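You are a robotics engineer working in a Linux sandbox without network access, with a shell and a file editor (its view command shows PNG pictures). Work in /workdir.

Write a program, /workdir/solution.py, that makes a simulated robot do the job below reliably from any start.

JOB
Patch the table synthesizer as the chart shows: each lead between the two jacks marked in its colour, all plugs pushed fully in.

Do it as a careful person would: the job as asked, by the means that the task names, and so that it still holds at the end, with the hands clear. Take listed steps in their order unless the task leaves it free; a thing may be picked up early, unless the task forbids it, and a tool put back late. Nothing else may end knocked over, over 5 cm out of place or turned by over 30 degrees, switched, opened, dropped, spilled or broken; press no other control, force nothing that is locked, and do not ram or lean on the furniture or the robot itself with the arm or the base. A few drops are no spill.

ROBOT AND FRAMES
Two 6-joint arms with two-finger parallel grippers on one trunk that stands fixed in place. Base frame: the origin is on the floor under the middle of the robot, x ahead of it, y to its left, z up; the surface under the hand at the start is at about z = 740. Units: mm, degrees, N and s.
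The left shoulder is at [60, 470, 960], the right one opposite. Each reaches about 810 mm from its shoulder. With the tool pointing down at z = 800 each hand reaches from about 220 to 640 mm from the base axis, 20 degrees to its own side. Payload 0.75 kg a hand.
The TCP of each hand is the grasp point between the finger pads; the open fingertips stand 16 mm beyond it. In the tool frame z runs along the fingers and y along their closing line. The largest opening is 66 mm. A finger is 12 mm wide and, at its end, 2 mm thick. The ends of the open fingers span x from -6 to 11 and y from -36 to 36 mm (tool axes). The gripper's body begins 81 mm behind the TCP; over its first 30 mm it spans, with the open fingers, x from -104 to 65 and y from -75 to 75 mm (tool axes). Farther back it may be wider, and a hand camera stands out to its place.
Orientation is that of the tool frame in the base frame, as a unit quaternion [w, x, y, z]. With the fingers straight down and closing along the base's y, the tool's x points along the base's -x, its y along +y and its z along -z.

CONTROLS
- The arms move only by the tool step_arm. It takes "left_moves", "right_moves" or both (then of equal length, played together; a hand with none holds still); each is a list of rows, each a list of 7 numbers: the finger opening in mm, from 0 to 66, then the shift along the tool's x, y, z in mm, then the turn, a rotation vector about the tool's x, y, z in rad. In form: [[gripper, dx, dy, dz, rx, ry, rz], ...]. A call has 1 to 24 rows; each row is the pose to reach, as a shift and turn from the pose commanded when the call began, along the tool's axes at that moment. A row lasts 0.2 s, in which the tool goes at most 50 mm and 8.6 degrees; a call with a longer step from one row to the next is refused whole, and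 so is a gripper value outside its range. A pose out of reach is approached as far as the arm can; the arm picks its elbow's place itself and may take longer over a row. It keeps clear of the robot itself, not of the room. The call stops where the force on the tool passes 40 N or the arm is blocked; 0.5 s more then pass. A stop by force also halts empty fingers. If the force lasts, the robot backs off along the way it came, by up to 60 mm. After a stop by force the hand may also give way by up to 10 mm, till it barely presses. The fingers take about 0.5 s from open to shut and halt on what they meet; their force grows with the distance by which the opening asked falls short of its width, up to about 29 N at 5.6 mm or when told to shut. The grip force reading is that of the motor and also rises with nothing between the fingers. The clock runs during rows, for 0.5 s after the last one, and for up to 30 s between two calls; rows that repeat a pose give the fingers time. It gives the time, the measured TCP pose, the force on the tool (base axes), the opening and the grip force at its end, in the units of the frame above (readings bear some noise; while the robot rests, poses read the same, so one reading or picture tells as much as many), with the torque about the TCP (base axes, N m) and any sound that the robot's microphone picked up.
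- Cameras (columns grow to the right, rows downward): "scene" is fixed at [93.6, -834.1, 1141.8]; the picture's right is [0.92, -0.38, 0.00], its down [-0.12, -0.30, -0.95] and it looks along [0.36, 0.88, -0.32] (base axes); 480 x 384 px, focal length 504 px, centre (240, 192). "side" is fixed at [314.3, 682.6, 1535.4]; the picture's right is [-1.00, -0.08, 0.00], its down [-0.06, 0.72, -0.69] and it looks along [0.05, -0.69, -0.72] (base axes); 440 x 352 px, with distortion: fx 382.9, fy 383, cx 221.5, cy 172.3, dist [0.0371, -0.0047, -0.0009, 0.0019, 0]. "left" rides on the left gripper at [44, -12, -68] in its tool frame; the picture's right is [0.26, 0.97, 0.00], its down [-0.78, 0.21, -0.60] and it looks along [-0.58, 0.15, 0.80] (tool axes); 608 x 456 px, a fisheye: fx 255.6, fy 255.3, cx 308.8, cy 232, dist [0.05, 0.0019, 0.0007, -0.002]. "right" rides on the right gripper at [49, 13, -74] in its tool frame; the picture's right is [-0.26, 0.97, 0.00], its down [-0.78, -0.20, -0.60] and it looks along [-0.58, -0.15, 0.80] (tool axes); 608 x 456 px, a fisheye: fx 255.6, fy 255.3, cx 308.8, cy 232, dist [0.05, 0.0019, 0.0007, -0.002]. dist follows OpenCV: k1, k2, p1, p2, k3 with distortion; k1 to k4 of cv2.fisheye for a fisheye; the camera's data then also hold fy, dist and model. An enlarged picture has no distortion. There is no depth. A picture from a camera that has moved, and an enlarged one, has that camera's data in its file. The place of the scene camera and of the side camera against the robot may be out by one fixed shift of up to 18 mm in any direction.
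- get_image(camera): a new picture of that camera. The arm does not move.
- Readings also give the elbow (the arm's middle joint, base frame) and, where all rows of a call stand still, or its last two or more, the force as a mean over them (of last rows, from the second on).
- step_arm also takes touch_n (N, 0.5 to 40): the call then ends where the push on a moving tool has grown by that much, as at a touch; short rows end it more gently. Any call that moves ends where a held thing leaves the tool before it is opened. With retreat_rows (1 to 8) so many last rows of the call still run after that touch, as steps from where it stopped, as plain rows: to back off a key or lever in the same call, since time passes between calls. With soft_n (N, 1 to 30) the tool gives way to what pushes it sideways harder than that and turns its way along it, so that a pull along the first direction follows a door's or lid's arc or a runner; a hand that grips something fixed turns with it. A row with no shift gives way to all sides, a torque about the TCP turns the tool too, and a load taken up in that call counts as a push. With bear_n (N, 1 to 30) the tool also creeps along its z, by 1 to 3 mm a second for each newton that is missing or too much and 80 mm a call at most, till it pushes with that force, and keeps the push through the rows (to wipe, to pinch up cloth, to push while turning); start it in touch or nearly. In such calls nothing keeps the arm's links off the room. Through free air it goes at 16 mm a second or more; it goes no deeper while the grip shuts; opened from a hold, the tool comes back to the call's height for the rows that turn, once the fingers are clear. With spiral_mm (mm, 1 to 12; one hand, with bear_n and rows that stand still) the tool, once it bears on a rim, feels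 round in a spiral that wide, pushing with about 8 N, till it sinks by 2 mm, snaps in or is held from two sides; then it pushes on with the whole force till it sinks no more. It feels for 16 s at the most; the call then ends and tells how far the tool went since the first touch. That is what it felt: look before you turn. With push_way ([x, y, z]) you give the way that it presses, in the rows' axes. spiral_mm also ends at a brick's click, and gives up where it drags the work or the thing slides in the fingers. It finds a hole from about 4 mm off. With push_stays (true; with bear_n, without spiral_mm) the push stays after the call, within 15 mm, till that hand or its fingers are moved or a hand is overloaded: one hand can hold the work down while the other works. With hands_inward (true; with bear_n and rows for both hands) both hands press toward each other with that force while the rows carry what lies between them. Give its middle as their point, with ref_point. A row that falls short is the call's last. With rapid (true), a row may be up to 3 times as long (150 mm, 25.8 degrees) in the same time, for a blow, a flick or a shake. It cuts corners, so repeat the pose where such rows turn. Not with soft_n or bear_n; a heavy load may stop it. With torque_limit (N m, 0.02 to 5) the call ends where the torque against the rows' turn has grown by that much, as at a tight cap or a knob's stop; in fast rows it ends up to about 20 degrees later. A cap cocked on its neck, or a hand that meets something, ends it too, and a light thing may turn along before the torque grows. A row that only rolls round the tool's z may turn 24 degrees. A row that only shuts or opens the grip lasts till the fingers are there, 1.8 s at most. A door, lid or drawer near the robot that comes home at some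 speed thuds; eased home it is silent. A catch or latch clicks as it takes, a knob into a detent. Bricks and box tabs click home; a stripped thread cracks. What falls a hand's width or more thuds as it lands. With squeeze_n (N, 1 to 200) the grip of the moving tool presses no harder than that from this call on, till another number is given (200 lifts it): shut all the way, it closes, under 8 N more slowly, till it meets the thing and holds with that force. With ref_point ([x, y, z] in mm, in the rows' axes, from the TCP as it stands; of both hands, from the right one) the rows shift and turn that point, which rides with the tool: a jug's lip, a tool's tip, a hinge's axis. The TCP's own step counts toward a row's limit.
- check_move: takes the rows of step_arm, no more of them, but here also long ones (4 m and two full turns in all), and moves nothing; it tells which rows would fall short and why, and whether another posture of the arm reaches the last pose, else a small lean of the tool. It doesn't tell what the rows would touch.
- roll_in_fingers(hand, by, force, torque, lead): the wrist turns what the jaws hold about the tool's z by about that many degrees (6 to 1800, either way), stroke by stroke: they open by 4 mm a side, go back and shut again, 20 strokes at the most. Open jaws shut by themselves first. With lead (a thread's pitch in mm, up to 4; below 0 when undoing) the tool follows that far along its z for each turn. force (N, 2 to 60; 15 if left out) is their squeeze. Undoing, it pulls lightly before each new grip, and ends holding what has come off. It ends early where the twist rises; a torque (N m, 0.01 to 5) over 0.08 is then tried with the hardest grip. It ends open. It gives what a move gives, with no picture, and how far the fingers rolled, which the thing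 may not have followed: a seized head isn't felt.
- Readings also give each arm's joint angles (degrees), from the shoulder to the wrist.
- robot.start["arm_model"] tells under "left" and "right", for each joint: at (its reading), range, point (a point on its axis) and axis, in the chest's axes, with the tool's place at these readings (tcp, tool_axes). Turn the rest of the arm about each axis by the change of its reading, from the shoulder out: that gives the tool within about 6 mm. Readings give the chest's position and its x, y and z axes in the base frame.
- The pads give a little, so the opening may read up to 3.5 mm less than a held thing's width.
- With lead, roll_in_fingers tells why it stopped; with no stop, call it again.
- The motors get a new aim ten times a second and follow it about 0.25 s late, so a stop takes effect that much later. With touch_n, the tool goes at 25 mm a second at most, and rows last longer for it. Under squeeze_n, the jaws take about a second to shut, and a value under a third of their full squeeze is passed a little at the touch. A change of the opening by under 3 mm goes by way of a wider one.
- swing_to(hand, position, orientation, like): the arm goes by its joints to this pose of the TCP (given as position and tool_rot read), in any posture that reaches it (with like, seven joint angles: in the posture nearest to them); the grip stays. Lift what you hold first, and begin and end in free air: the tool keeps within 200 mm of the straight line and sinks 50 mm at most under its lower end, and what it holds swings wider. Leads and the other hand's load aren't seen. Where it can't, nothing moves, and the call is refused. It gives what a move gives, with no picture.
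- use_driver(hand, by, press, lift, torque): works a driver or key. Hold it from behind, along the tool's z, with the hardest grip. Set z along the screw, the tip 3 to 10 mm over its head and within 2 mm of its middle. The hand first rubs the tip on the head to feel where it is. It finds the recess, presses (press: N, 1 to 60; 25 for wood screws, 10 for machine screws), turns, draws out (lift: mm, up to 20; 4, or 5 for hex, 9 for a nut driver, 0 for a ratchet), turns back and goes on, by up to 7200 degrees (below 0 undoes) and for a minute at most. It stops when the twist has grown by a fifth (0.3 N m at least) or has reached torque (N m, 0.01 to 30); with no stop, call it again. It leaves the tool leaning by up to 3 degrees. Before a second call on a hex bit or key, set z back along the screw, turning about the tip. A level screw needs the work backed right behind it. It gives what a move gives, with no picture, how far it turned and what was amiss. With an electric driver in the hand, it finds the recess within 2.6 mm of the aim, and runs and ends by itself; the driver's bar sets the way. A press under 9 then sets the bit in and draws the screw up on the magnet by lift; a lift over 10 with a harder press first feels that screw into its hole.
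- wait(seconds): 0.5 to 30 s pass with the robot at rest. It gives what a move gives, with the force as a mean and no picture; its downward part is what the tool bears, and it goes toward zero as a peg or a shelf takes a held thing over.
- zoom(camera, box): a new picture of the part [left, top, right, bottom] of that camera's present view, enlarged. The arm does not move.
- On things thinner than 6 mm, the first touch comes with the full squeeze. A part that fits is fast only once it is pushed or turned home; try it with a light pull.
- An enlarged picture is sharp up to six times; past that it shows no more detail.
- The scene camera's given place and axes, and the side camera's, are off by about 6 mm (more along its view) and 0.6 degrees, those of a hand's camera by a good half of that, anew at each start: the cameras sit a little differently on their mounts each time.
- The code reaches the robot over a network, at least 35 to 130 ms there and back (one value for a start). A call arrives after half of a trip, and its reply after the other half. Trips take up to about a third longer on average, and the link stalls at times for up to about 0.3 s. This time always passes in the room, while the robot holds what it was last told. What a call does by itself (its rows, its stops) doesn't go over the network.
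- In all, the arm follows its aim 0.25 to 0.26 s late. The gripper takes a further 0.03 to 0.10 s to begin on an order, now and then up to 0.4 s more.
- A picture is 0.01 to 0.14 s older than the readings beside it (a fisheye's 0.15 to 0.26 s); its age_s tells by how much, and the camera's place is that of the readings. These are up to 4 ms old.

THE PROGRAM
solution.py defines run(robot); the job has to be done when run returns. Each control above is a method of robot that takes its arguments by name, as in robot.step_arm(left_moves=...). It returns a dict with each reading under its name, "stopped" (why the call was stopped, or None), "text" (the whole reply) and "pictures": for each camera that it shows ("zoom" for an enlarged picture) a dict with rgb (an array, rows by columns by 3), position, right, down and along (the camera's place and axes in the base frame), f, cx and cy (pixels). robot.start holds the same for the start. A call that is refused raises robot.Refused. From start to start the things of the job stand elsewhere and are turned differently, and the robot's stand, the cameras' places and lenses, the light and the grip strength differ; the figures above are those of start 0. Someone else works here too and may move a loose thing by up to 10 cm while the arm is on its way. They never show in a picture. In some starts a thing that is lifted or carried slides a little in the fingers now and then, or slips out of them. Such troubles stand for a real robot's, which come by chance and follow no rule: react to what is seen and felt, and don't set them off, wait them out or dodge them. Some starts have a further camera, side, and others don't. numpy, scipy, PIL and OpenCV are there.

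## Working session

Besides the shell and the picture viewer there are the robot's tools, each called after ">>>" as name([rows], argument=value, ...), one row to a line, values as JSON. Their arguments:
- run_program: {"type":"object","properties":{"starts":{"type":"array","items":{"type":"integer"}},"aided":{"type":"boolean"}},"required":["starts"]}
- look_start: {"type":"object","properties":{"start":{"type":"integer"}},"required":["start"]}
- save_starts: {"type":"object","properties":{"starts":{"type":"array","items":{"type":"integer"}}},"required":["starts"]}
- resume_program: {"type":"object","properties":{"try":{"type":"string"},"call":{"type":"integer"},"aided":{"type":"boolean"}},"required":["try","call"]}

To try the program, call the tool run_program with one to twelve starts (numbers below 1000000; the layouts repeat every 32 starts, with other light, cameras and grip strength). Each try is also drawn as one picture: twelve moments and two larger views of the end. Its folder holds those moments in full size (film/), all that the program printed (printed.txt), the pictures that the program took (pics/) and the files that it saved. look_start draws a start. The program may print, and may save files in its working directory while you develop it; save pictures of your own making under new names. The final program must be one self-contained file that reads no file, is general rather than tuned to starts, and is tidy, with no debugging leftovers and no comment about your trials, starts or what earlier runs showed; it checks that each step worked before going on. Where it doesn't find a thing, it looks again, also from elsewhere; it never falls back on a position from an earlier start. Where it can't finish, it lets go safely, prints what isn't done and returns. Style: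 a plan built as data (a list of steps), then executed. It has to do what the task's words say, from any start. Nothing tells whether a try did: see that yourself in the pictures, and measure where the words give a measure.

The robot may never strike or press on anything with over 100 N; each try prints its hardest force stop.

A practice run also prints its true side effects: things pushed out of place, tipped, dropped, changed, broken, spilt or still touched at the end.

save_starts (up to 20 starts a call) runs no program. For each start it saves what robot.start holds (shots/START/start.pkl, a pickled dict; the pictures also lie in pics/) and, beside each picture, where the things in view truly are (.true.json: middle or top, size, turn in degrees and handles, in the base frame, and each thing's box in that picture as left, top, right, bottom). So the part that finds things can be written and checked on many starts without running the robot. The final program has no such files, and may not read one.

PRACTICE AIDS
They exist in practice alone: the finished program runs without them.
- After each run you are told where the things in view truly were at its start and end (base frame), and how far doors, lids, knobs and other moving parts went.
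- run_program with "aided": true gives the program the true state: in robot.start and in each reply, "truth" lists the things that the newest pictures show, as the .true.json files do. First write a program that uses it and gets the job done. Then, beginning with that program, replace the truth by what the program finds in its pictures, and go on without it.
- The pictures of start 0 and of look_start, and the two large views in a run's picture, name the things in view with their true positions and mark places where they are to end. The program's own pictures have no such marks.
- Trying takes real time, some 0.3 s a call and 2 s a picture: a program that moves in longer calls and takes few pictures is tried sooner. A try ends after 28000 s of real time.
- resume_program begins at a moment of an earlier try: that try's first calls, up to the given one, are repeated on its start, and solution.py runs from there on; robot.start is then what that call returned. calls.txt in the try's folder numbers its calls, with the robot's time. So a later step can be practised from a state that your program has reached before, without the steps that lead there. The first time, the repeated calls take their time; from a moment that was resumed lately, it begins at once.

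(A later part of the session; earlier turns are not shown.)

View /workdir/view/a.png

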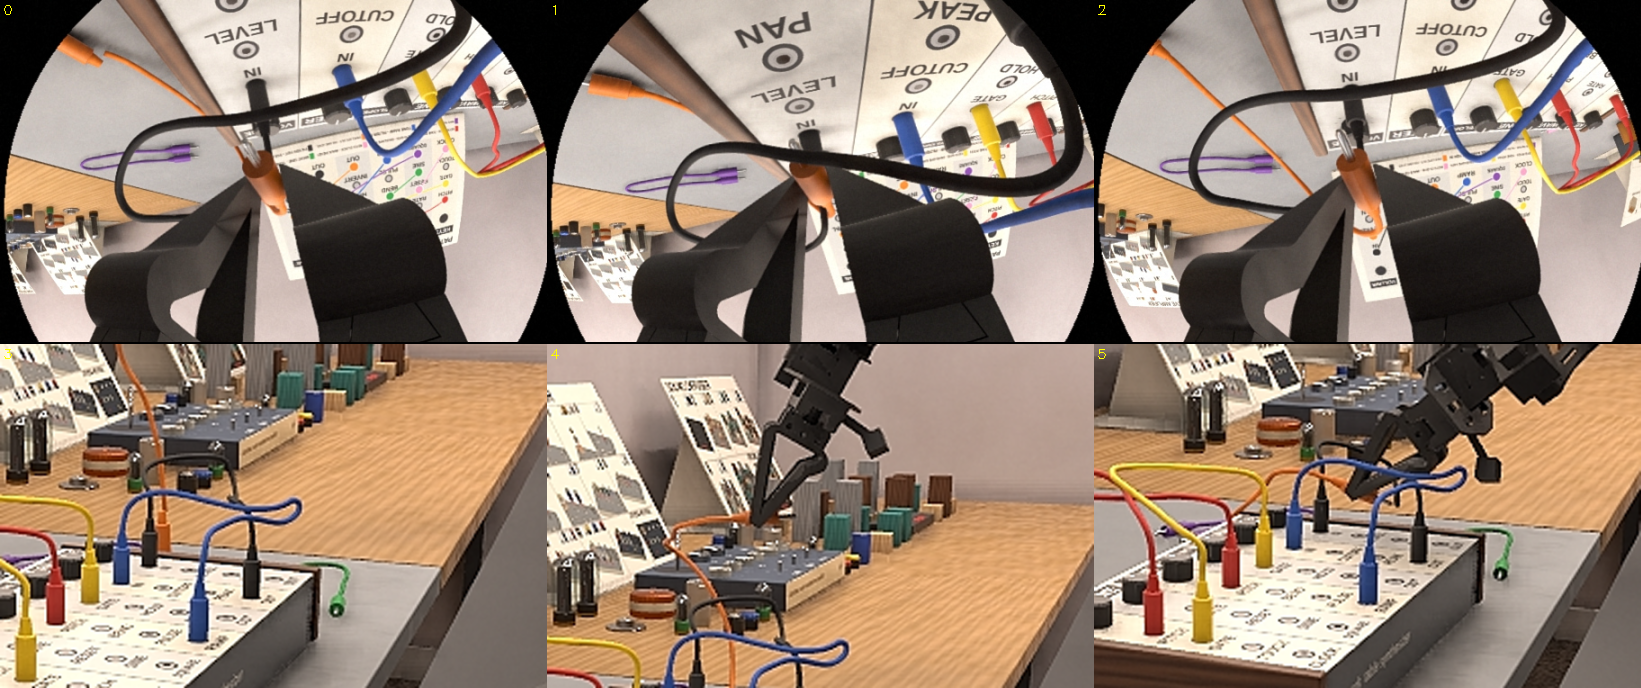

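```bash
cd /workdir && wc -l src/* && cat src/00_head* src/10_geometry* src/12_search*
```

```text
    9 src/00_head.py
  142 src/10_geometry.py
   15 src/12_search.py
   47 src/15_outline.py
  133 src/20_panel.py
   38 src/25_gripper.py
  164 src/30_plug.py
   28 src/32_held.py
   65 src/35_chart.py
   84 src/40_arm.py
  152 src/50_hand.py
  132 src/60_bench.py
  407 src/70_job.py
 1416 total
import copy

import cv2
import numpy as np
from scipy.optimize import linear_sum_assignment
from scipy.spatial.transform import Rotation

cv2.setNumThreads(1)

# ---------------------------------------------------------------- geometry

UP = np.array([0.0, 0.0, 1.0])


def unit(v):
    v = np.asarray(v, float)
    return v / (np.linalg.norm(v, axis=-1, keepdims=True) + 1e-12)


def norm(v):
    return np.linalg.norm(v, axis=-1)


def skew(v):
    """Cross-product matrices of one vector or of many."""
    v = np.asarray(v, float)
    m = np.zeros(v.shape + (3,))
    m[..., 2, 1], m[..., 0, 2], m[..., 1, 0] = v[..., 0], v[..., 1], v[..., 2]
    return m - np.swapaxes(m, -1, -2)


def turn(vector):
    """The rotation matrix of a rotation vector."""
    return cv2.Rodrigues(np.array(vector, float))[0]


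def turn_vector(matrix):
    return Rotation.from_matrix(matrix).as_rotvec()


def angle_between(a, b):
    return np.degrees(np.arccos(np.clip(np.sum(unit(a) * unit(b), -1), -1, 1)))


def heading(degrees):
    return np.array([np.cos(np.radians(degrees)), np.sin(np.radians(degrees)), 0.0])


class Pose:
    """A rigid placement: axes (as columns) and origin."""

    def __init__(self, axes=np.eye(3), origin=(0, 0, 0)):
        self.R = np.array(axes, float)
        self.p = np.array(origin, float)

    def __matmul__(self, other):
        return Pose(self.R @ other.R, self.R @ other.p + self.p)

    def __call__(self, points):
        return np.asarray(points, float) @ self.R.T + self.p

    def inverse(self):
        return Pose(self.R.T, -self.R.T @ self.p)

    def shifted(self, by):
        return Pose(self.R, self.p + by)

    def nudged(self, twist):
        """Shifted by twist[:3] and turned about its own origin by twist[3:]."""
        return Pose(turn(twist[3:]) @ self.R, self.p + twist[:3])

    def twist_to(self, other):
        return np.r_[other.p - self.p, turn_vector(other.R @ self.R.T)]


class View:
    """A picture, its lens and the pose of its camera."""

    def __init__(self, picture, pose=None):
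        self.rgb = picture["rgb"]
        self.focal = np.array([picture["f"], picture.get("fy", picture["f"])])
        self.centre = np.array([picture["cx"], picture["cy"]]) - 0.5
        self.fisheye = picture.get("model") == "fisheye"
        self.dist = picture.get("dist", np.zeros(4))
        axes = np.column_stack([picture["right"], picture["down"], picture["along"]])
        self.told = Pose(Rotation.from_matrix(axes).as_matrix(), picture["position"])
        self.pose = pose or self.told

    def _bend(self, t):
        k, t2 = self.dist, t * t
        if self.fisheye:
            return 1 + t2 * (k[0] + t2 * (k[1] + t2 * (k[2] + t2 * k[3])))
        return 1 + t2 * (k[0] + t2 * k[1])

    def project(self, points):
        d = (np.asarray(points, float) - self.pose.p) @ self.pose.R
        r = np.hypot(d[..., 0], d[..., 1]) + 1e-9
        t = np.minimum(np.arctan2(r, d[..., 2]), 1.5)
        if not self.fisheye:
            t = np.minimum(np.tan(t), 3)
        return self.centre + self.focal * d[..., :2] * (t * self._bend(t) / r)[..., None]

    def bearings(self, pixels):
        """Unit rays through these pixels, in the camera's axes."""
        n = (np.asarray(pixels, float) - self.centre) / self.focal
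        t = r = norm(n)[..., None] + 1e-9
        for _ in range(6):
            t = r / self._bend(t)
        if not self.fisheye:
            t = np.arctan(t)
        return np.concatenate([n / r * np.sin(t), np.cos(t)], -1)

    def on_level(self, pixels, z):
        """Where the rays through these pixels meet the level z."""
        rays = self.bearings(pixels) @ self.pose.R.T
        return self.pose.p + rays * (z - self.pose.p[2]) / np.minimum(rays[..., 2:], -1e-3)

    def shows(self, pixels, margin=2):
        size = np.array(self.rgb.shape[1::-1])
        inside = np.all((pixels >= margin) & (pixels <= size - 1 - margin), -1)
        if self.fisheye:
            inside &= norm(pixels - self.centre) < 0.49 * size[0] - margin
        return inside


def sample(image, pixels):
    """The image's values at any array of pixel positions."""
    pixels = np.asarray(pixels, np.float32)
    flat = pixels.reshape(-1, pixels.shape[-2] if pixels.ndim > 1 else 1, 2)
    out = cv2.remap(image, flat, None, cv2.INTER_LINEAR, borderMode=cv2.BORDER_REPLICATE)
    return out.reshape(pixels.shape[:-1] + image.shape[2:])


def level_grid(x_range, y_range, z, step):
    xs, ys = np.arange(*x_range, step), np.arange(*y_range, step)
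    return np.stack(np.broadcast_arrays(xs[:, None], ys[None], float(z)), -1)


def peaks(score, floor, spacing):
    """Local maxima of a score map as (row, column) to a fraction of a cell, and their scores."""
    top = (score == cv2.dilate(score, np.ones((spacing, spacing)))) & (score > floor)
    top[[0, -1]] = top[:, [0, -1]] = False
    r, c = np.nonzero(top)

    def vertex(before, after):
        return 0.5 * (after - before) / np.maximum(2 * score[r, c] - before - after, 1e-6)

    return np.column_stack([r + vertex(score[r - 1, c], score[r + 1, c]),
                            c + vertex(score[r, c - 1], score[r, c + 1])]), score[r, c]


def scatter(mean, spread, count):
    return mean + spread * np.random.default_rng(1).normal(size=(count, len(mean)))


def evolve(score, guesses, tolerances, brood):
    """Breeds guesses toward the best score(guesses, tolerance) as the tolerance shrinks."""
    rng = np.random.default_rng(0)
    for stage, tolerance in enumerate(tolerances):
        scores = score(guesses, tolerance)
        best = guesses[np.argsort(-scores)[:brood // (stage + 3)]]
        a, b, c = best[rng.integers(len(best), size=(3, brood))]
        guesses = np.r_[best, a + (b - c) * rng.uniform(0.1, 0.8, (brood, 1))]
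    return best[:4].mean(0), scores.max()
```

```bash
cd /workdir && cat src/15_outline* src/20_panel* src/25_gripper*
```

```text
def slopes_of(function, values, steps):
    """How the function's outputs change with each of the values."""
    base = function(values)
    return np.stack([(function(values + step) - base) / step.sum() for step in np.diag(steps)], -1)


def contrast(field, pairs, tolerance):
    """How much higher the field is so many mm inside each outline than outside it. NaN is unseen.

    An outline is made of pairs of pixels: a point on it and one that lies 1 mm outside.
    """
    points, outward = pairs[..., 0, :], (pairs[..., 1, :] - pairs[..., 0, :]) * tolerance
    return np.nan_to_num(sample(field, points - outward) - sample(field, points + outward), nan=0.2).mean(-1)


def find_edges(field, pairs, reach):
    """How far outward of each point (in pixels) the field drops most, and by how much."""
    shape, pairs = pairs.shape[:-2], pairs.reshape(-1, 2, 2)
    outward = pairs[:, 1] - pairs[:, 0]
    step = np.maximum(0.5, norm(outward) * reach / 10)[:, None]
    places = np.arange(-15, 16)
    profile = sample(field, pairs[:, :1] + unit(outward)[:, None] * (step * places)[..., None])
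    drop = np.nan_to_num(profile[:, :-6] + profile[:, 1:-5] + profile[:, 2:-4]
                         - profile[:, 4:-2] - profile[:, 5:-1] - profile[:, 6:]) / 3
    offsets, rows = step * places[3:-3], np.arange(len(pairs))
    nearness = np.exp(-0.7 * (offsets / (1 + reach * norm(outward)[:, None])) ** 2)
    best = 1 + np.argmax((drop * nearness)[:, 1:-1], 1)
    before, top, after = drop[rows, best - 1], drop[rows, best], drop[rows, best + 1]
    vertex = np.clip(0.5 * (after - before) / np.maximum(2 * top - before - after, 1e-4), -1, 1)
    return (offsets[rows, best] + vertex * step[:, 0]).reshape(shape), top.reshape(shape)


def fit_outline(outline, field, starts, spread, reaches):
    """From each start, fits values so that outline(values) lies on the field's edges."""
    information, values = np.diag(1 / np.square(spread)), starts
    for reach in reaches:
        pairs = outline(values)
        outward = pairs[..., 1, :] - pairs[..., 0, :]
        offsets, drops = find_edges(field, pairs, reach)
        slopes = slopes_of(lambda v: np.sum(outline(v)[..., 0, :] * unit(outward), -1), values, np.multiply(spread, 1e-3))
        weights = np.clip(3 * drops - 0.4, 0, 1) / (0.5 + (norm(outward) * reach / 5) ** 2 + offsets ** 2)
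        weighted = np.swapaxes(slopes * weights[..., None], -1, -2)
        pull = weighted @ offsets[..., None] + information @ (starts - values)[..., None]
        values = values + np.linalg.solve(information + weighted @ slopes, pull)[..., 0]
    return values


# ---------------------------------------------------------------- the synthesizer
# All work is done in the panel's frame: the origin is the middle of the jack field on the
# panel's face, x points to the knobs, y to the left and z up.

COLUMNS, ROWS = 6, 4
JACKS = np.array([[(1.5 - row) * 32, (2.5 - column) * 56, 0.0]
                  for column in range(COLUMNS) for row in range(ROWS)])
KNOBS = JACKS[::ROWS] + [39, 0, 0]
TABLE, FRONT, BACK, FLANK = -55.5, -71.0, 124.0, 180.0
# The case and its two cheeks, each by two opposite corners.
CASE = np.array([[[FRONT, -FLANK, -999], [BACK, FLANK, 0]]]
                + [[[FRONT - 3.5, y, -999], [BACK + 3.5, y + 12, 3]] for y in (-FLANK, FLANK - 12)])


def ground_under(points):
    x, y = points[..., 0], points[..., 1]
    return np.where((x > FRONT) & (x < BACK) & (np.abs(y) < FLANK), 0, TABLE)


def outside(points, box):
    """How far each point lies outside a box given by two opposite corners."""
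    beyond = np.maximum(box[0] - points, points - box[1])
    return norm(np.maximum(beyond, 0)) + np.minimum(beyond.max(-1), 0)


def ring_template(step, radii, shades, blur):
    n = int(radii[-1] / step)
    r = np.hypot(*np.mgrid[-4 * n - 1.5:4 * n + 2, -4 * n - 1.5:4 * n + 2]) * step / 4
    fine = np.float32(np.r_[shades, shades[-1]][np.searchsorted(radii, r)])
    return cv2.GaussianBlur(cv2.resize(fine, None, fx=0.25, fy=0.25, interpolation=cv2.INTER_AREA), (0, 0), blur / step)


def find_rings(view, margin, step):
    """Bearings and match scores of all that looks like a jack's printed ring near the panel."""
    grid = level_grid((-57 - margin, 57 + margin), (-149 - margin, 149 + margin), 0, step)
    grey = cv2.cvtColor(view.rgb, cv2.COLOR_RGB2GRAY).astype(np.float32)
    pixels = view.project(grid)
    flat = sample(cv2.GaussianBlur(grey, (0, 0), 0.7), pixels)
    flat[::2, ::2] += 4  # keeps blank areas from matching by chance
    template = ring_template(step, (2, 3.9, 6.3, 8), (0.5, 0.7, 0, 1), 0.5)
    score = cv2.matchTemplate(flat, template, cv2.TM_CCOEFF_NORMED)
    cells, scores = peaks(score, 0.55, int(9 / step))
    points = grid[0, 0] + np.c_[(cells + len(template) // 2) * step, np.zeros(len(cells))]
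    whole = view.shows(view.project(points[:, None] + [7 * heading(a) for a in range(0, 360, 60)])).all(1)
    return unit(view.pose.inverse()(points[whole])), scores[whole]


def bearing_model(camera, points):
    """Bearings of the points from the camera, and how they change as the camera is nudged."""
    offsets = points - camera.p
    rays = unit(offsets)
    across = (np.eye(3) - rays[:, :, None] * rays[:, None]) / norm(offsets)[:, None, None]
    return rays @ camera.R, camera.R.T @ np.concatenate([-across, skew(rays)], 2)


def fit_camera(camera, guess, information, points, bearings, noise, rounds):
    """The camera pose that best explains the bearings, its covariance and its squared misfit."""
    for _ in range(rounds):
        expected, slopes = bearing_model(camera, points)
        misfit = (bearings - expected) / noise
        weights = 1 / (1 + norm(misfit) ** 2 / 9)
        rows = slopes.reshape(-1, 6) / noise
        weighted = rows.T * np.repeat(weights, 3)
        covariance = np.linalg.inv(information + weighted @ rows)
        camera = camera.nudged(covariance @ (weighted @ misfit.ravel() + information @ camera.twist_to(guess)))
    off = camera.twist_to(guess)
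    misfit = norm(bearings - bearing_model(camera, points)[0]) / noise
    return camera, covariance, off @ information @ off + np.sum(np.minimum(misfit ** 2, 25))


def match_lattice(points, bearings, scores, guess, covariance, noise=0.004):
    """Pairs seen marks with lattice points, growing from single pairs outward.

    Gives the best camera pose, its pairs (point, mark) and its lead over the next best reading.
    """
    information = np.linalg.inv(covariance)

    def gates(camera, spread):
        expected, slopes = bearing_model(camera, points)
        spreads = slopes @ spread @ np.swapaxes(slopes, 1, 2) + noise ** 2 * np.eye(3)
        offs = bearings[None] - expected[:, None]
        spreads = spreads + 0.01 * expected[:, :, None] * expected[:, None]
        return np.sum(offs @ np.linalg.inv(spreads) * offs, -1), np.log(np.linalg.det(spreads))

    first = gates(guess, covariance)[0]
    readings, tried = [(0.0, guess, [])], set()
    for mark in np.argsort(-scores)[:3]:
        for point in np.nonzero(first[:, mark] < 20)[0]:
            if (point, mark) in tried:
                continue
            pairs, camera = [(point, mark)], guess
            while True:
                used, marks = np.transpose(pairs)
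                camera, spread, misfit = fit_camera(camera, guess, information, points[used], bearings[marks],
                                                    noise * (4 if len(pairs) == 1 else 1), 4 if len(pairs) < 4 else 2)
                distance, size = gates(camera, spread)
                distance[used] = distance[:, marks] = np.inf
                cost = np.where(distance < 16, distance + size[:, None] - 15 * scores, np.inf)
                if not np.isfinite(cost.min()):
                    break
                pairs.append(np.unravel_index(np.argmin(cost), cost.shape))
            tried.update(pairs)
            readings.append((np.sum(24 * scores[marks] - 8) - misfit, camera, pairs))
    readings.sort(key=lambda reading: -reading[0])
    worth, camera, pairs = readings[0]
    rivals = [other[0] for other in readings[1:] if len(set(other[2]) & set(pairs)) <= len(pairs) // 2]
    return camera, pairs, worth - max(rivals + [0])


def locate_camera(view, covariance):
    """Corrects view.pose by the jacks that the picture shows; gives the new covariance or None."""
    guess, information = view.pose, np.linalg.inv(covariance)
    doubt = np.sqrt(covariance[0, 0] + covariance[1, 1] + guess.p[2] ** 2 * (covariance[3, 3] + covariance[4, 4]))
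    bearings, scores = find_rings(view, min(10 + 3 * doubt, 220), 0.8)
    needed = 1 if doubt < 3 else 3 if doubt < 30 else 6
    if len(scores) < needed:
        return None
    camera, pairs, lead = match_lattice(JACKS, bearings, scores, guess, covariance)
    if len(pairs) < needed or lead < 5:
        return None
    view.pose = camera
    bearings, scores = find_rings(view, 2, 0.5)
    spots = view.on_level(view.project(camera(bearings)), 0)
    gaps = norm(spots[:, None] - JACKS)
    good = (gaps.min(1) < 2.5) & (scores > min(0.7, np.sort(np.r_[0, 0, 0, 0, scores])[-4] - 0.01))
    if good.sum() < needed:
        view.pose = guess
        return None
    view.free_jacks = gaps.argmin(1)[good]
    view.pose, covariance, _ = fit_camera(camera, guess, information, JACKS[view.free_jacks], bearings[good], 0.001, 8)
    return covariance


# ---------------------------------------------------------------- the gripper's shape (tool axes)

GRIP = np.array([3.0, 0.0, 11.0])  # where the axis of a held plug passes between the pads
HINGE = np.array([8.3, 0.0, 11.0])  # the point about which a lightly held plug turns when its tail is pushed up
# The edges of a fingertip that the hand's camera sees; y counts from the pad outward.
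FINGER_EDGES = np.array([[[12.8, 14.6, -9], [8.3, 2, 16]], [[8, 0, 16], [-1.55, 0, 16]],
                         [[-1.55, 0, 16], [-10.8, 2.5, -9]]])
# A finger as tapered blocks, each given by its two end faces: z, the range of x, the range of y.
FINGER = [[(16, -1.55, 8.2, 0, 2), (-35, -20.5, 18, 5.1, 27.5)],
          [(-35, -21, 24, 5.1, 30), (-72, -31, 30, 6, 34)]]
# The rest of the hand as balls (x, y, z, radius): its rail, its bracket and its wrist.
HOUSING = np.array([(x, y, -91, 10) for x in (-22, 0, 22) for y in range(-68, 69, 17)]
                   + [(x, y, -100, 14) for x in (-50, -75, -98) for y in (-18, 18)] + [(0, 0, -150, 50), (0, 0, -220, 55)])


def corners(block):
    return np.array([(x, y, face[0]) for face in block for x in face[1:3] for y in face[3:]], float)


def finger_mask(view, tool, gap, sides=(1, -1)):
    """The pixels that the fingers cover."""
    mask = np.zeros(view.rgb.shape[:2], np.uint8)
    for side in sides:
        for block in FINGER:
            points = tool((corners(block) + [0, gap / 2, 0]) * [1, side, 1])
            pixels = view.project(np.linspace(points[:, None], points[None], 5).reshape(-1, 3))
            cv2.fillConvexPoly(mask, cv2.convexHull(np.int32(pixels)), 1)
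    return cv2.dilate(mask, np.ones((3, 3)), iterations=int(view.focal[0] / 120)) > 0


def hand_balls(gap, mount):
    """The whole hand as balls (x, y, z, radius); those of the fingers are mere points."""
    faces = np.r_[np.linspace(*FINGER[0], 8), np.linspace(*FINGER[1], 4)[1:]]
    fingers = [(x, side * (y + gap / 2), face[0], 0) for face in faces for x in np.linspace(*face[1:3], 3)
               for y in face[3:] for side in (1, -1)]
    return np.r_[fingers, HOUSING, [(*mount([0, 0, -7]), 16)]]
```

```bash
cd /workdir && cat src/40_arm* src/50_hand*
```

```text
# ---------------------------------------------------------------- the arms

JOINTS = [0, 1, 3, 4, 5, 6]
SOFTNESS = np.radians([0.22, 0.22, 0.25, 0.4, 0.4, 0.4]) / 1000  # per N mm


def about_y(angle):
    c, s = np.cos(angle), np.sin(angle)
    return np.array([[c, 0, s], [0, 1, 0], [-s, 0, c]])


def about_z(angle):
    c, s = np.cos(angle), np.sin(angle)
    return np.array([[c, -s, 0], [s, c, 0], [0, 0, 1]])


class Linkage:
    """One arm's kinematics in the base frame."""

    def __init__(self, model, chest):
        points = np.array(model["point"])
        upper = points[3] - points[1]
        self.shoulder = np.round(chest) + points[1]
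        self.lengths = norm(np.array([upper, points[5] - points[3], model["tcp"] - points[5]]))
        ahead = np.cross(model["axis"][1], UP)
        self.crook = np.arctan2(upper @ ahead, upper[2]) - np.radians(model["at"][1])
        self.limits = np.radians(model["range"])[JOINTS]

    def tool(self, q):
        waist = about_z(-q[0])
        forearm = waist @ about_y(q[1] + q[2])
        axes = forearm @ about_z(-q[3]) @ about_y(q[4]) @ about_z(-q[5])
        links = [waist @ about_y(q[1] + self.crook)[:, 2], forearm[:, 2], axes[:, 2]]
        return Pose(axes, self.shoulder + self.lengths @ links)

    def joints(self, tool):
        upper, fore, hand = self.lengths
        wrist = tool.p - hand * tool.R[:, 2] - self.shoulder
        bend = np.arccos(np.clip((wrist @ wrist - upper ** 2 - fore ** 2) / (2 * upper * fore), -1, 1))
        lean = np.arctan2(np.hypot(*wrist[:2]), wrist[2]) - np.arctan2(fore * np.sin(bend), upper + fore * np.cos(bend))
        waist = np.arctan2(wrist[1], wrist[0])
        m = (about_z(waist) @ about_y(lean + bend)).T @ tool.R
        return np.array([-waist, lean - self.crook, bend + self.crook, -np.arctan2(m[1, 2], m[0, 2]),
                         np.arccos(np.clip(m[2, 2], -1, 1)), -np.arctan2(m[2, 1], -m[2, 0])])

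    def lags(self, q):
        """The angles by which the joints rest behind their aims after turning backward, and forward."""
        tool = self.tool(q)
        outreach = norm((tool([0, 0, -0.6 * self.lengths[2]]) - self.shoulder)[:2]) - 330
        return np.radians([[-0.14, -0.93 - 0.0047 * outreach, -0.38, -0.13, -0.2, -0.1],
                           [0.14, 0.81 - 0.0013 * outreach, 0.38, 0.13, 0.2, 0.1]])

    def give(self, q, force):
        """The angles by which the joints give when the fingers push with this force."""
        return SOFTNESS * (force @ slopes_of(lambda angles: self.tool(angles)(HINGE), q, np.full(6, 1e-4)))


class Calibration:
    """A Kalman filter over the panel's pose and each arm's joint offsets and camera mount."""

    ARM_SPREAD = np.repeat([0.04, 6, 0.008], [6, 3, 3])

    def __init__(self):
        self.state = np.zeros(28)
        self.spread = np.r_[60, 60, 2, 0.2, self.ARM_SPREAD, self.ARM_SPREAD]
        self.covariance = np.diag(self.spread ** 2)

    @staticmethod
    def panel(state):
        return Pose(about_z(state[3]), state[:3])

    def expect(self, measure, noise):
        """The slopes and the covariance of something that depends on the state."""
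        slopes = slopes_of(measure, self.state, self.spread * 1e-3)
        covariance = slopes @ self.covariance @ slopes.T
        return slopes, covariance + np.diag(np.square(noise) + 0.005 * np.diag(covariance))

    def learn(self, slopes, before, change, after):
        """Takes in that the thing expected turned out changed by so much, with this covariance."""
        gain = self.covariance @ slopes.T @ np.linalg.inv(before)
        self.state = self.state + gain @ change
        self.covariance = self.covariance - gain @ (before - after) @ gain.T


def tool_axes(facing, lean=0.0, sway=0.0):
    """Fingers down and the camera looking toward `facing`; a lean points the fingers that way too."""
    axes = about_z(np.radians(facing)) @ turn([np.radians(sway), 0, 0]) @ about_y(-np.radians(lean))
    return axes * [-1, 1, -1]


def placed(axes, point, on_tool=GRIP):
    """The tool's pose that brings a point of the tool to a point of the room."""
    return Pose(axes, point - axes @ on_tool)


class Hand:
    """One arm with its gripper and camera. Poses are true ones, in the panel's frame."""

    def __init__(self, robot, name, calibration):
        self.robot, self.name, self.calibration = robot, name, calibration
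        self.side = 1 if name == "left" else -1
        first = 4 if name == "left" else 16
        self.offsets, self.mount_error = slice(first, first + 6), slice(first + 6, first + 12)
        self.linkage = Linkage(robot.start["arm_model"][name], robot.start["chest position"])
        self.note(robot.start)
        self.aim, self.opening = self.reading, 66.0
        self.lens = View(robot.start["pictures"][name])
        self.told_mount = self.reading.inverse() @ self.lens.told

    def note(self, reply):
        self.reply = reply
        axes = Rotation.from_quat(np.roll(reply[self.name + "_tool_rot"], -1)).as_matrix()
        self.reading = Pose(axes, reply[self.name + "_position"])
        self.angles = self.linkage.joints(self.reading)
        self.gap = reply[self.name + "_finger_gap"]

    def tool_at(self, angles, state):
        return Calibration.panel(state).inverse() @ self.linkage.tool(angles + state[self.offsets])

    def mount_at(self, state):
        return self.told_mount.nudged(state[self.mount_error])

    @property
    def pose(self):
        return self.tool_at(self.angles, self.calibration.state)

    @property
    def mount(self):
        return self.mount_at(self.calibration.state)

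    def angles_for(self, pose):
        state = self.calibration.state
        return self.linkage.joints(Calibration.panel(state) @ pose) - state[self.offsets]

    def strain(self, pose):
        """A cost for the arm's posture at this pose; infinite where it is out of reach."""
        q = self.angles_for(pose)
        low, high = self.linkage.limits.T
        ease = np.degrees(min(3 * min(*(q - low), *(high - q)) - 0.1, q[2] - 0.42, q[4] - 0.25, 1.6 - abs(q[3])))
        return max(12 - ease, 0) ** 2 / 25 if ease > 0 else np.inf

    def way_through(self, goals, pace):
        """Joint angles along straight lines through the goals, one set for each row."""
        way, here = [], self.angles
        for goal in goals:
            there = self.angles_for(goal)
            start, end = self.linkage.tool(here).p, self.linkage.tool(there).p
            turns = [self.linkage.tool(q).R for q in np.linspace(here, there, 5)]
            swing = sum(norm(turn_vector(a.T @ b)) for a, b in zip(turns, turns[1:]))
            count = int(max(norm(end - start) / pace, swing / 0.135)) + 1
            for part in np.arange(1, count) / count:
                axes = self.linkage.tool(here + (there - here) * part).R
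                way.append(self.linkage.joints(Pose(axes, start + (end - start) * part)))
            way.append(there)
            here = there
        return way

    def move(self, *goals, opening=None, pace=42, rest=0, push=None, **options):
        """Goes through the goals, aiming each joint ahead by its lag. Tells whether it got there unhindered.

        Moves that may end in touch with something give the force with which to push on it.
        """
        self.opening = self.opening if opening is None else opening
        force = Calibration.panel(self.calibration.state).R @ (np.zeros(3) if push is None else push)
        aims, last, trend = [self.aim], self.angles, np.full(6, 0.5)
        for angles in self.way_through(goals, pace):
            trend, last = np.clip(trend + (angles - last) / 0.003, 0, 1), angles
            backward, forward = self.linkage.lags(angles)
            aim = self.linkage.tool(angles + backward + trend * (forward - backward) + self.linkage.give(angles, force))
            previous, twist = aims[-1], aims[-1].twist_to(aim)
            count = int(max(norm(twist[:3]) / 49, norm(twist[3:]) / 0.148)) + 1
            aims += [previous.nudged(twist * (i + 1) / count) for i in range(count)]
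        unhindered = self.play(aims[1:] + aims[-1:] * rest or aims, options)
        trusted = [1, trend[1] > 0.9, 1, 1, 1, 1]
        miss = self.linkage.tool(last).twist_to(self.linkage.tool(last + (self.angles - last) * trusted))
        if unhindered and goals and push is None and norm(miss[:3]) < 15:
            self.aim = self.aim.nudged(0.4 * miss)
        return unhindered

    def play(self, aims, options):
        while aims:
            steps = [self.aim.inverse() @ aim for aim in aims[:20]]
            rows = [[float(v) for v in (self.opening, *step.p, *turn_vector(step.R))] for step in steps]
            self.note(self.robot.step_arm(**{self.name + "_moves": rows}, **options))
            self.aim, aims = aims[len(rows) - 1], aims[len(rows):]
            if self.reply["stopped"]:
                self.aim = self.reading
                return False
        return True

    def picture(self, around=None, size=180):
        """A picture from the hand's camera, enlarged round a point if one is given."""
        self.lens.pose = self.pose @ self.mount
        if around is None:
            return View(self.robot.get_image(camera=self.name)["pictures"][self.name], self.lens.pose)
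        limit = np.array(self.lens.rgb.shape[1::-1]) - size
        corner = np.clip(self.lens.project(around) - np.divide(size, 2), 0, limit)
        box = [int(v) for v in (*corner, *(corner + size))]
        return View(self.robot.zoom(camera=self.name, box=box)["pictures"]["zoom"], self.lens.pose)

    def hidden(self, view):
        """The pixels of a picture just taken that show the fingers or the lens's rim."""
        mask = finger_mask(view, view.pose @ self.mount.inverse(), self.gap)
        return mask | ~view.shows(np.stack(np.indices(mask.shape)[::-1], -1))

    def take_bearings(self, view):
        """Corrects the view's pose and the calibration by the jacks in it. Tells whether it could."""
        guess = view.pose
        slopes, before = self.calibration.expect(
            lambda state: guess.twist_to(self.tool_at(self.angles, state) @ self.mount_at(state)),
            np.repeat([0.8, 0.003], 3))
        after = locate_camera(view, before)
        if after is not None:
            self.calibration.learn(slopes, before, guess.twist_to(view.pose), after)
        return after is not None

    def find_fingertips(self):
        """Learns where the camera sits from the fingertips' outline. Tells whether it saw them well."""
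        view, mount = self.picture(self.pose(GRIP), 220), self.mount
        view.pose = mount
        grey = cv2.cvtColor(view.rgb, cv2.COLOR_RGB2GRAY).astype(np.float32)
        field = -np.minimum(cv2.GaussianBlur(grey, (0, 0), 1), 130) / 100
        points = np.concatenate([np.linspace(*edge, 14)[1:-1] for edge in FINGER_EDGES]) + [0, self.gap / 2, 0]
        runs = np.repeat(FINGER_EDGES[:, 1] - FINGER_EDGES[:, 0], 12, 0)
        points, runs = np.r_[points, points * [1, -1, 1]], np.r_[runs, runs * [-1, 1, -1]]
        pairs = np.stack([points, points + unit(np.cross(points - mount.p, runs))], 1)
        shifts = np.mgrid[-8:9:1.3, -8:9:1.3, -21:22:3].reshape(3, -1).T @ mount.R.T
        best = shifts[np.argmax(contrast(field, view.project(pairs[::2] + shifts[:, None, None]), 1.2))]
        shift = fit_outline(lambda by: view.project(pairs + by), field, best, [3, 3, 3], (2, 1, 1, 0.5))
        if contrast(field, view.project(pairs + shift), 0.4) < 0.25:
            return False
        slopes, before = self.calibration.expect(lambda state: self.mount_at(state).inverse()(GRIP), np.full(3, 0.25))
        self.calibration.learn(slopes, before, shift @ mount.R, np.zeros((3, 3)))
        return True
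```

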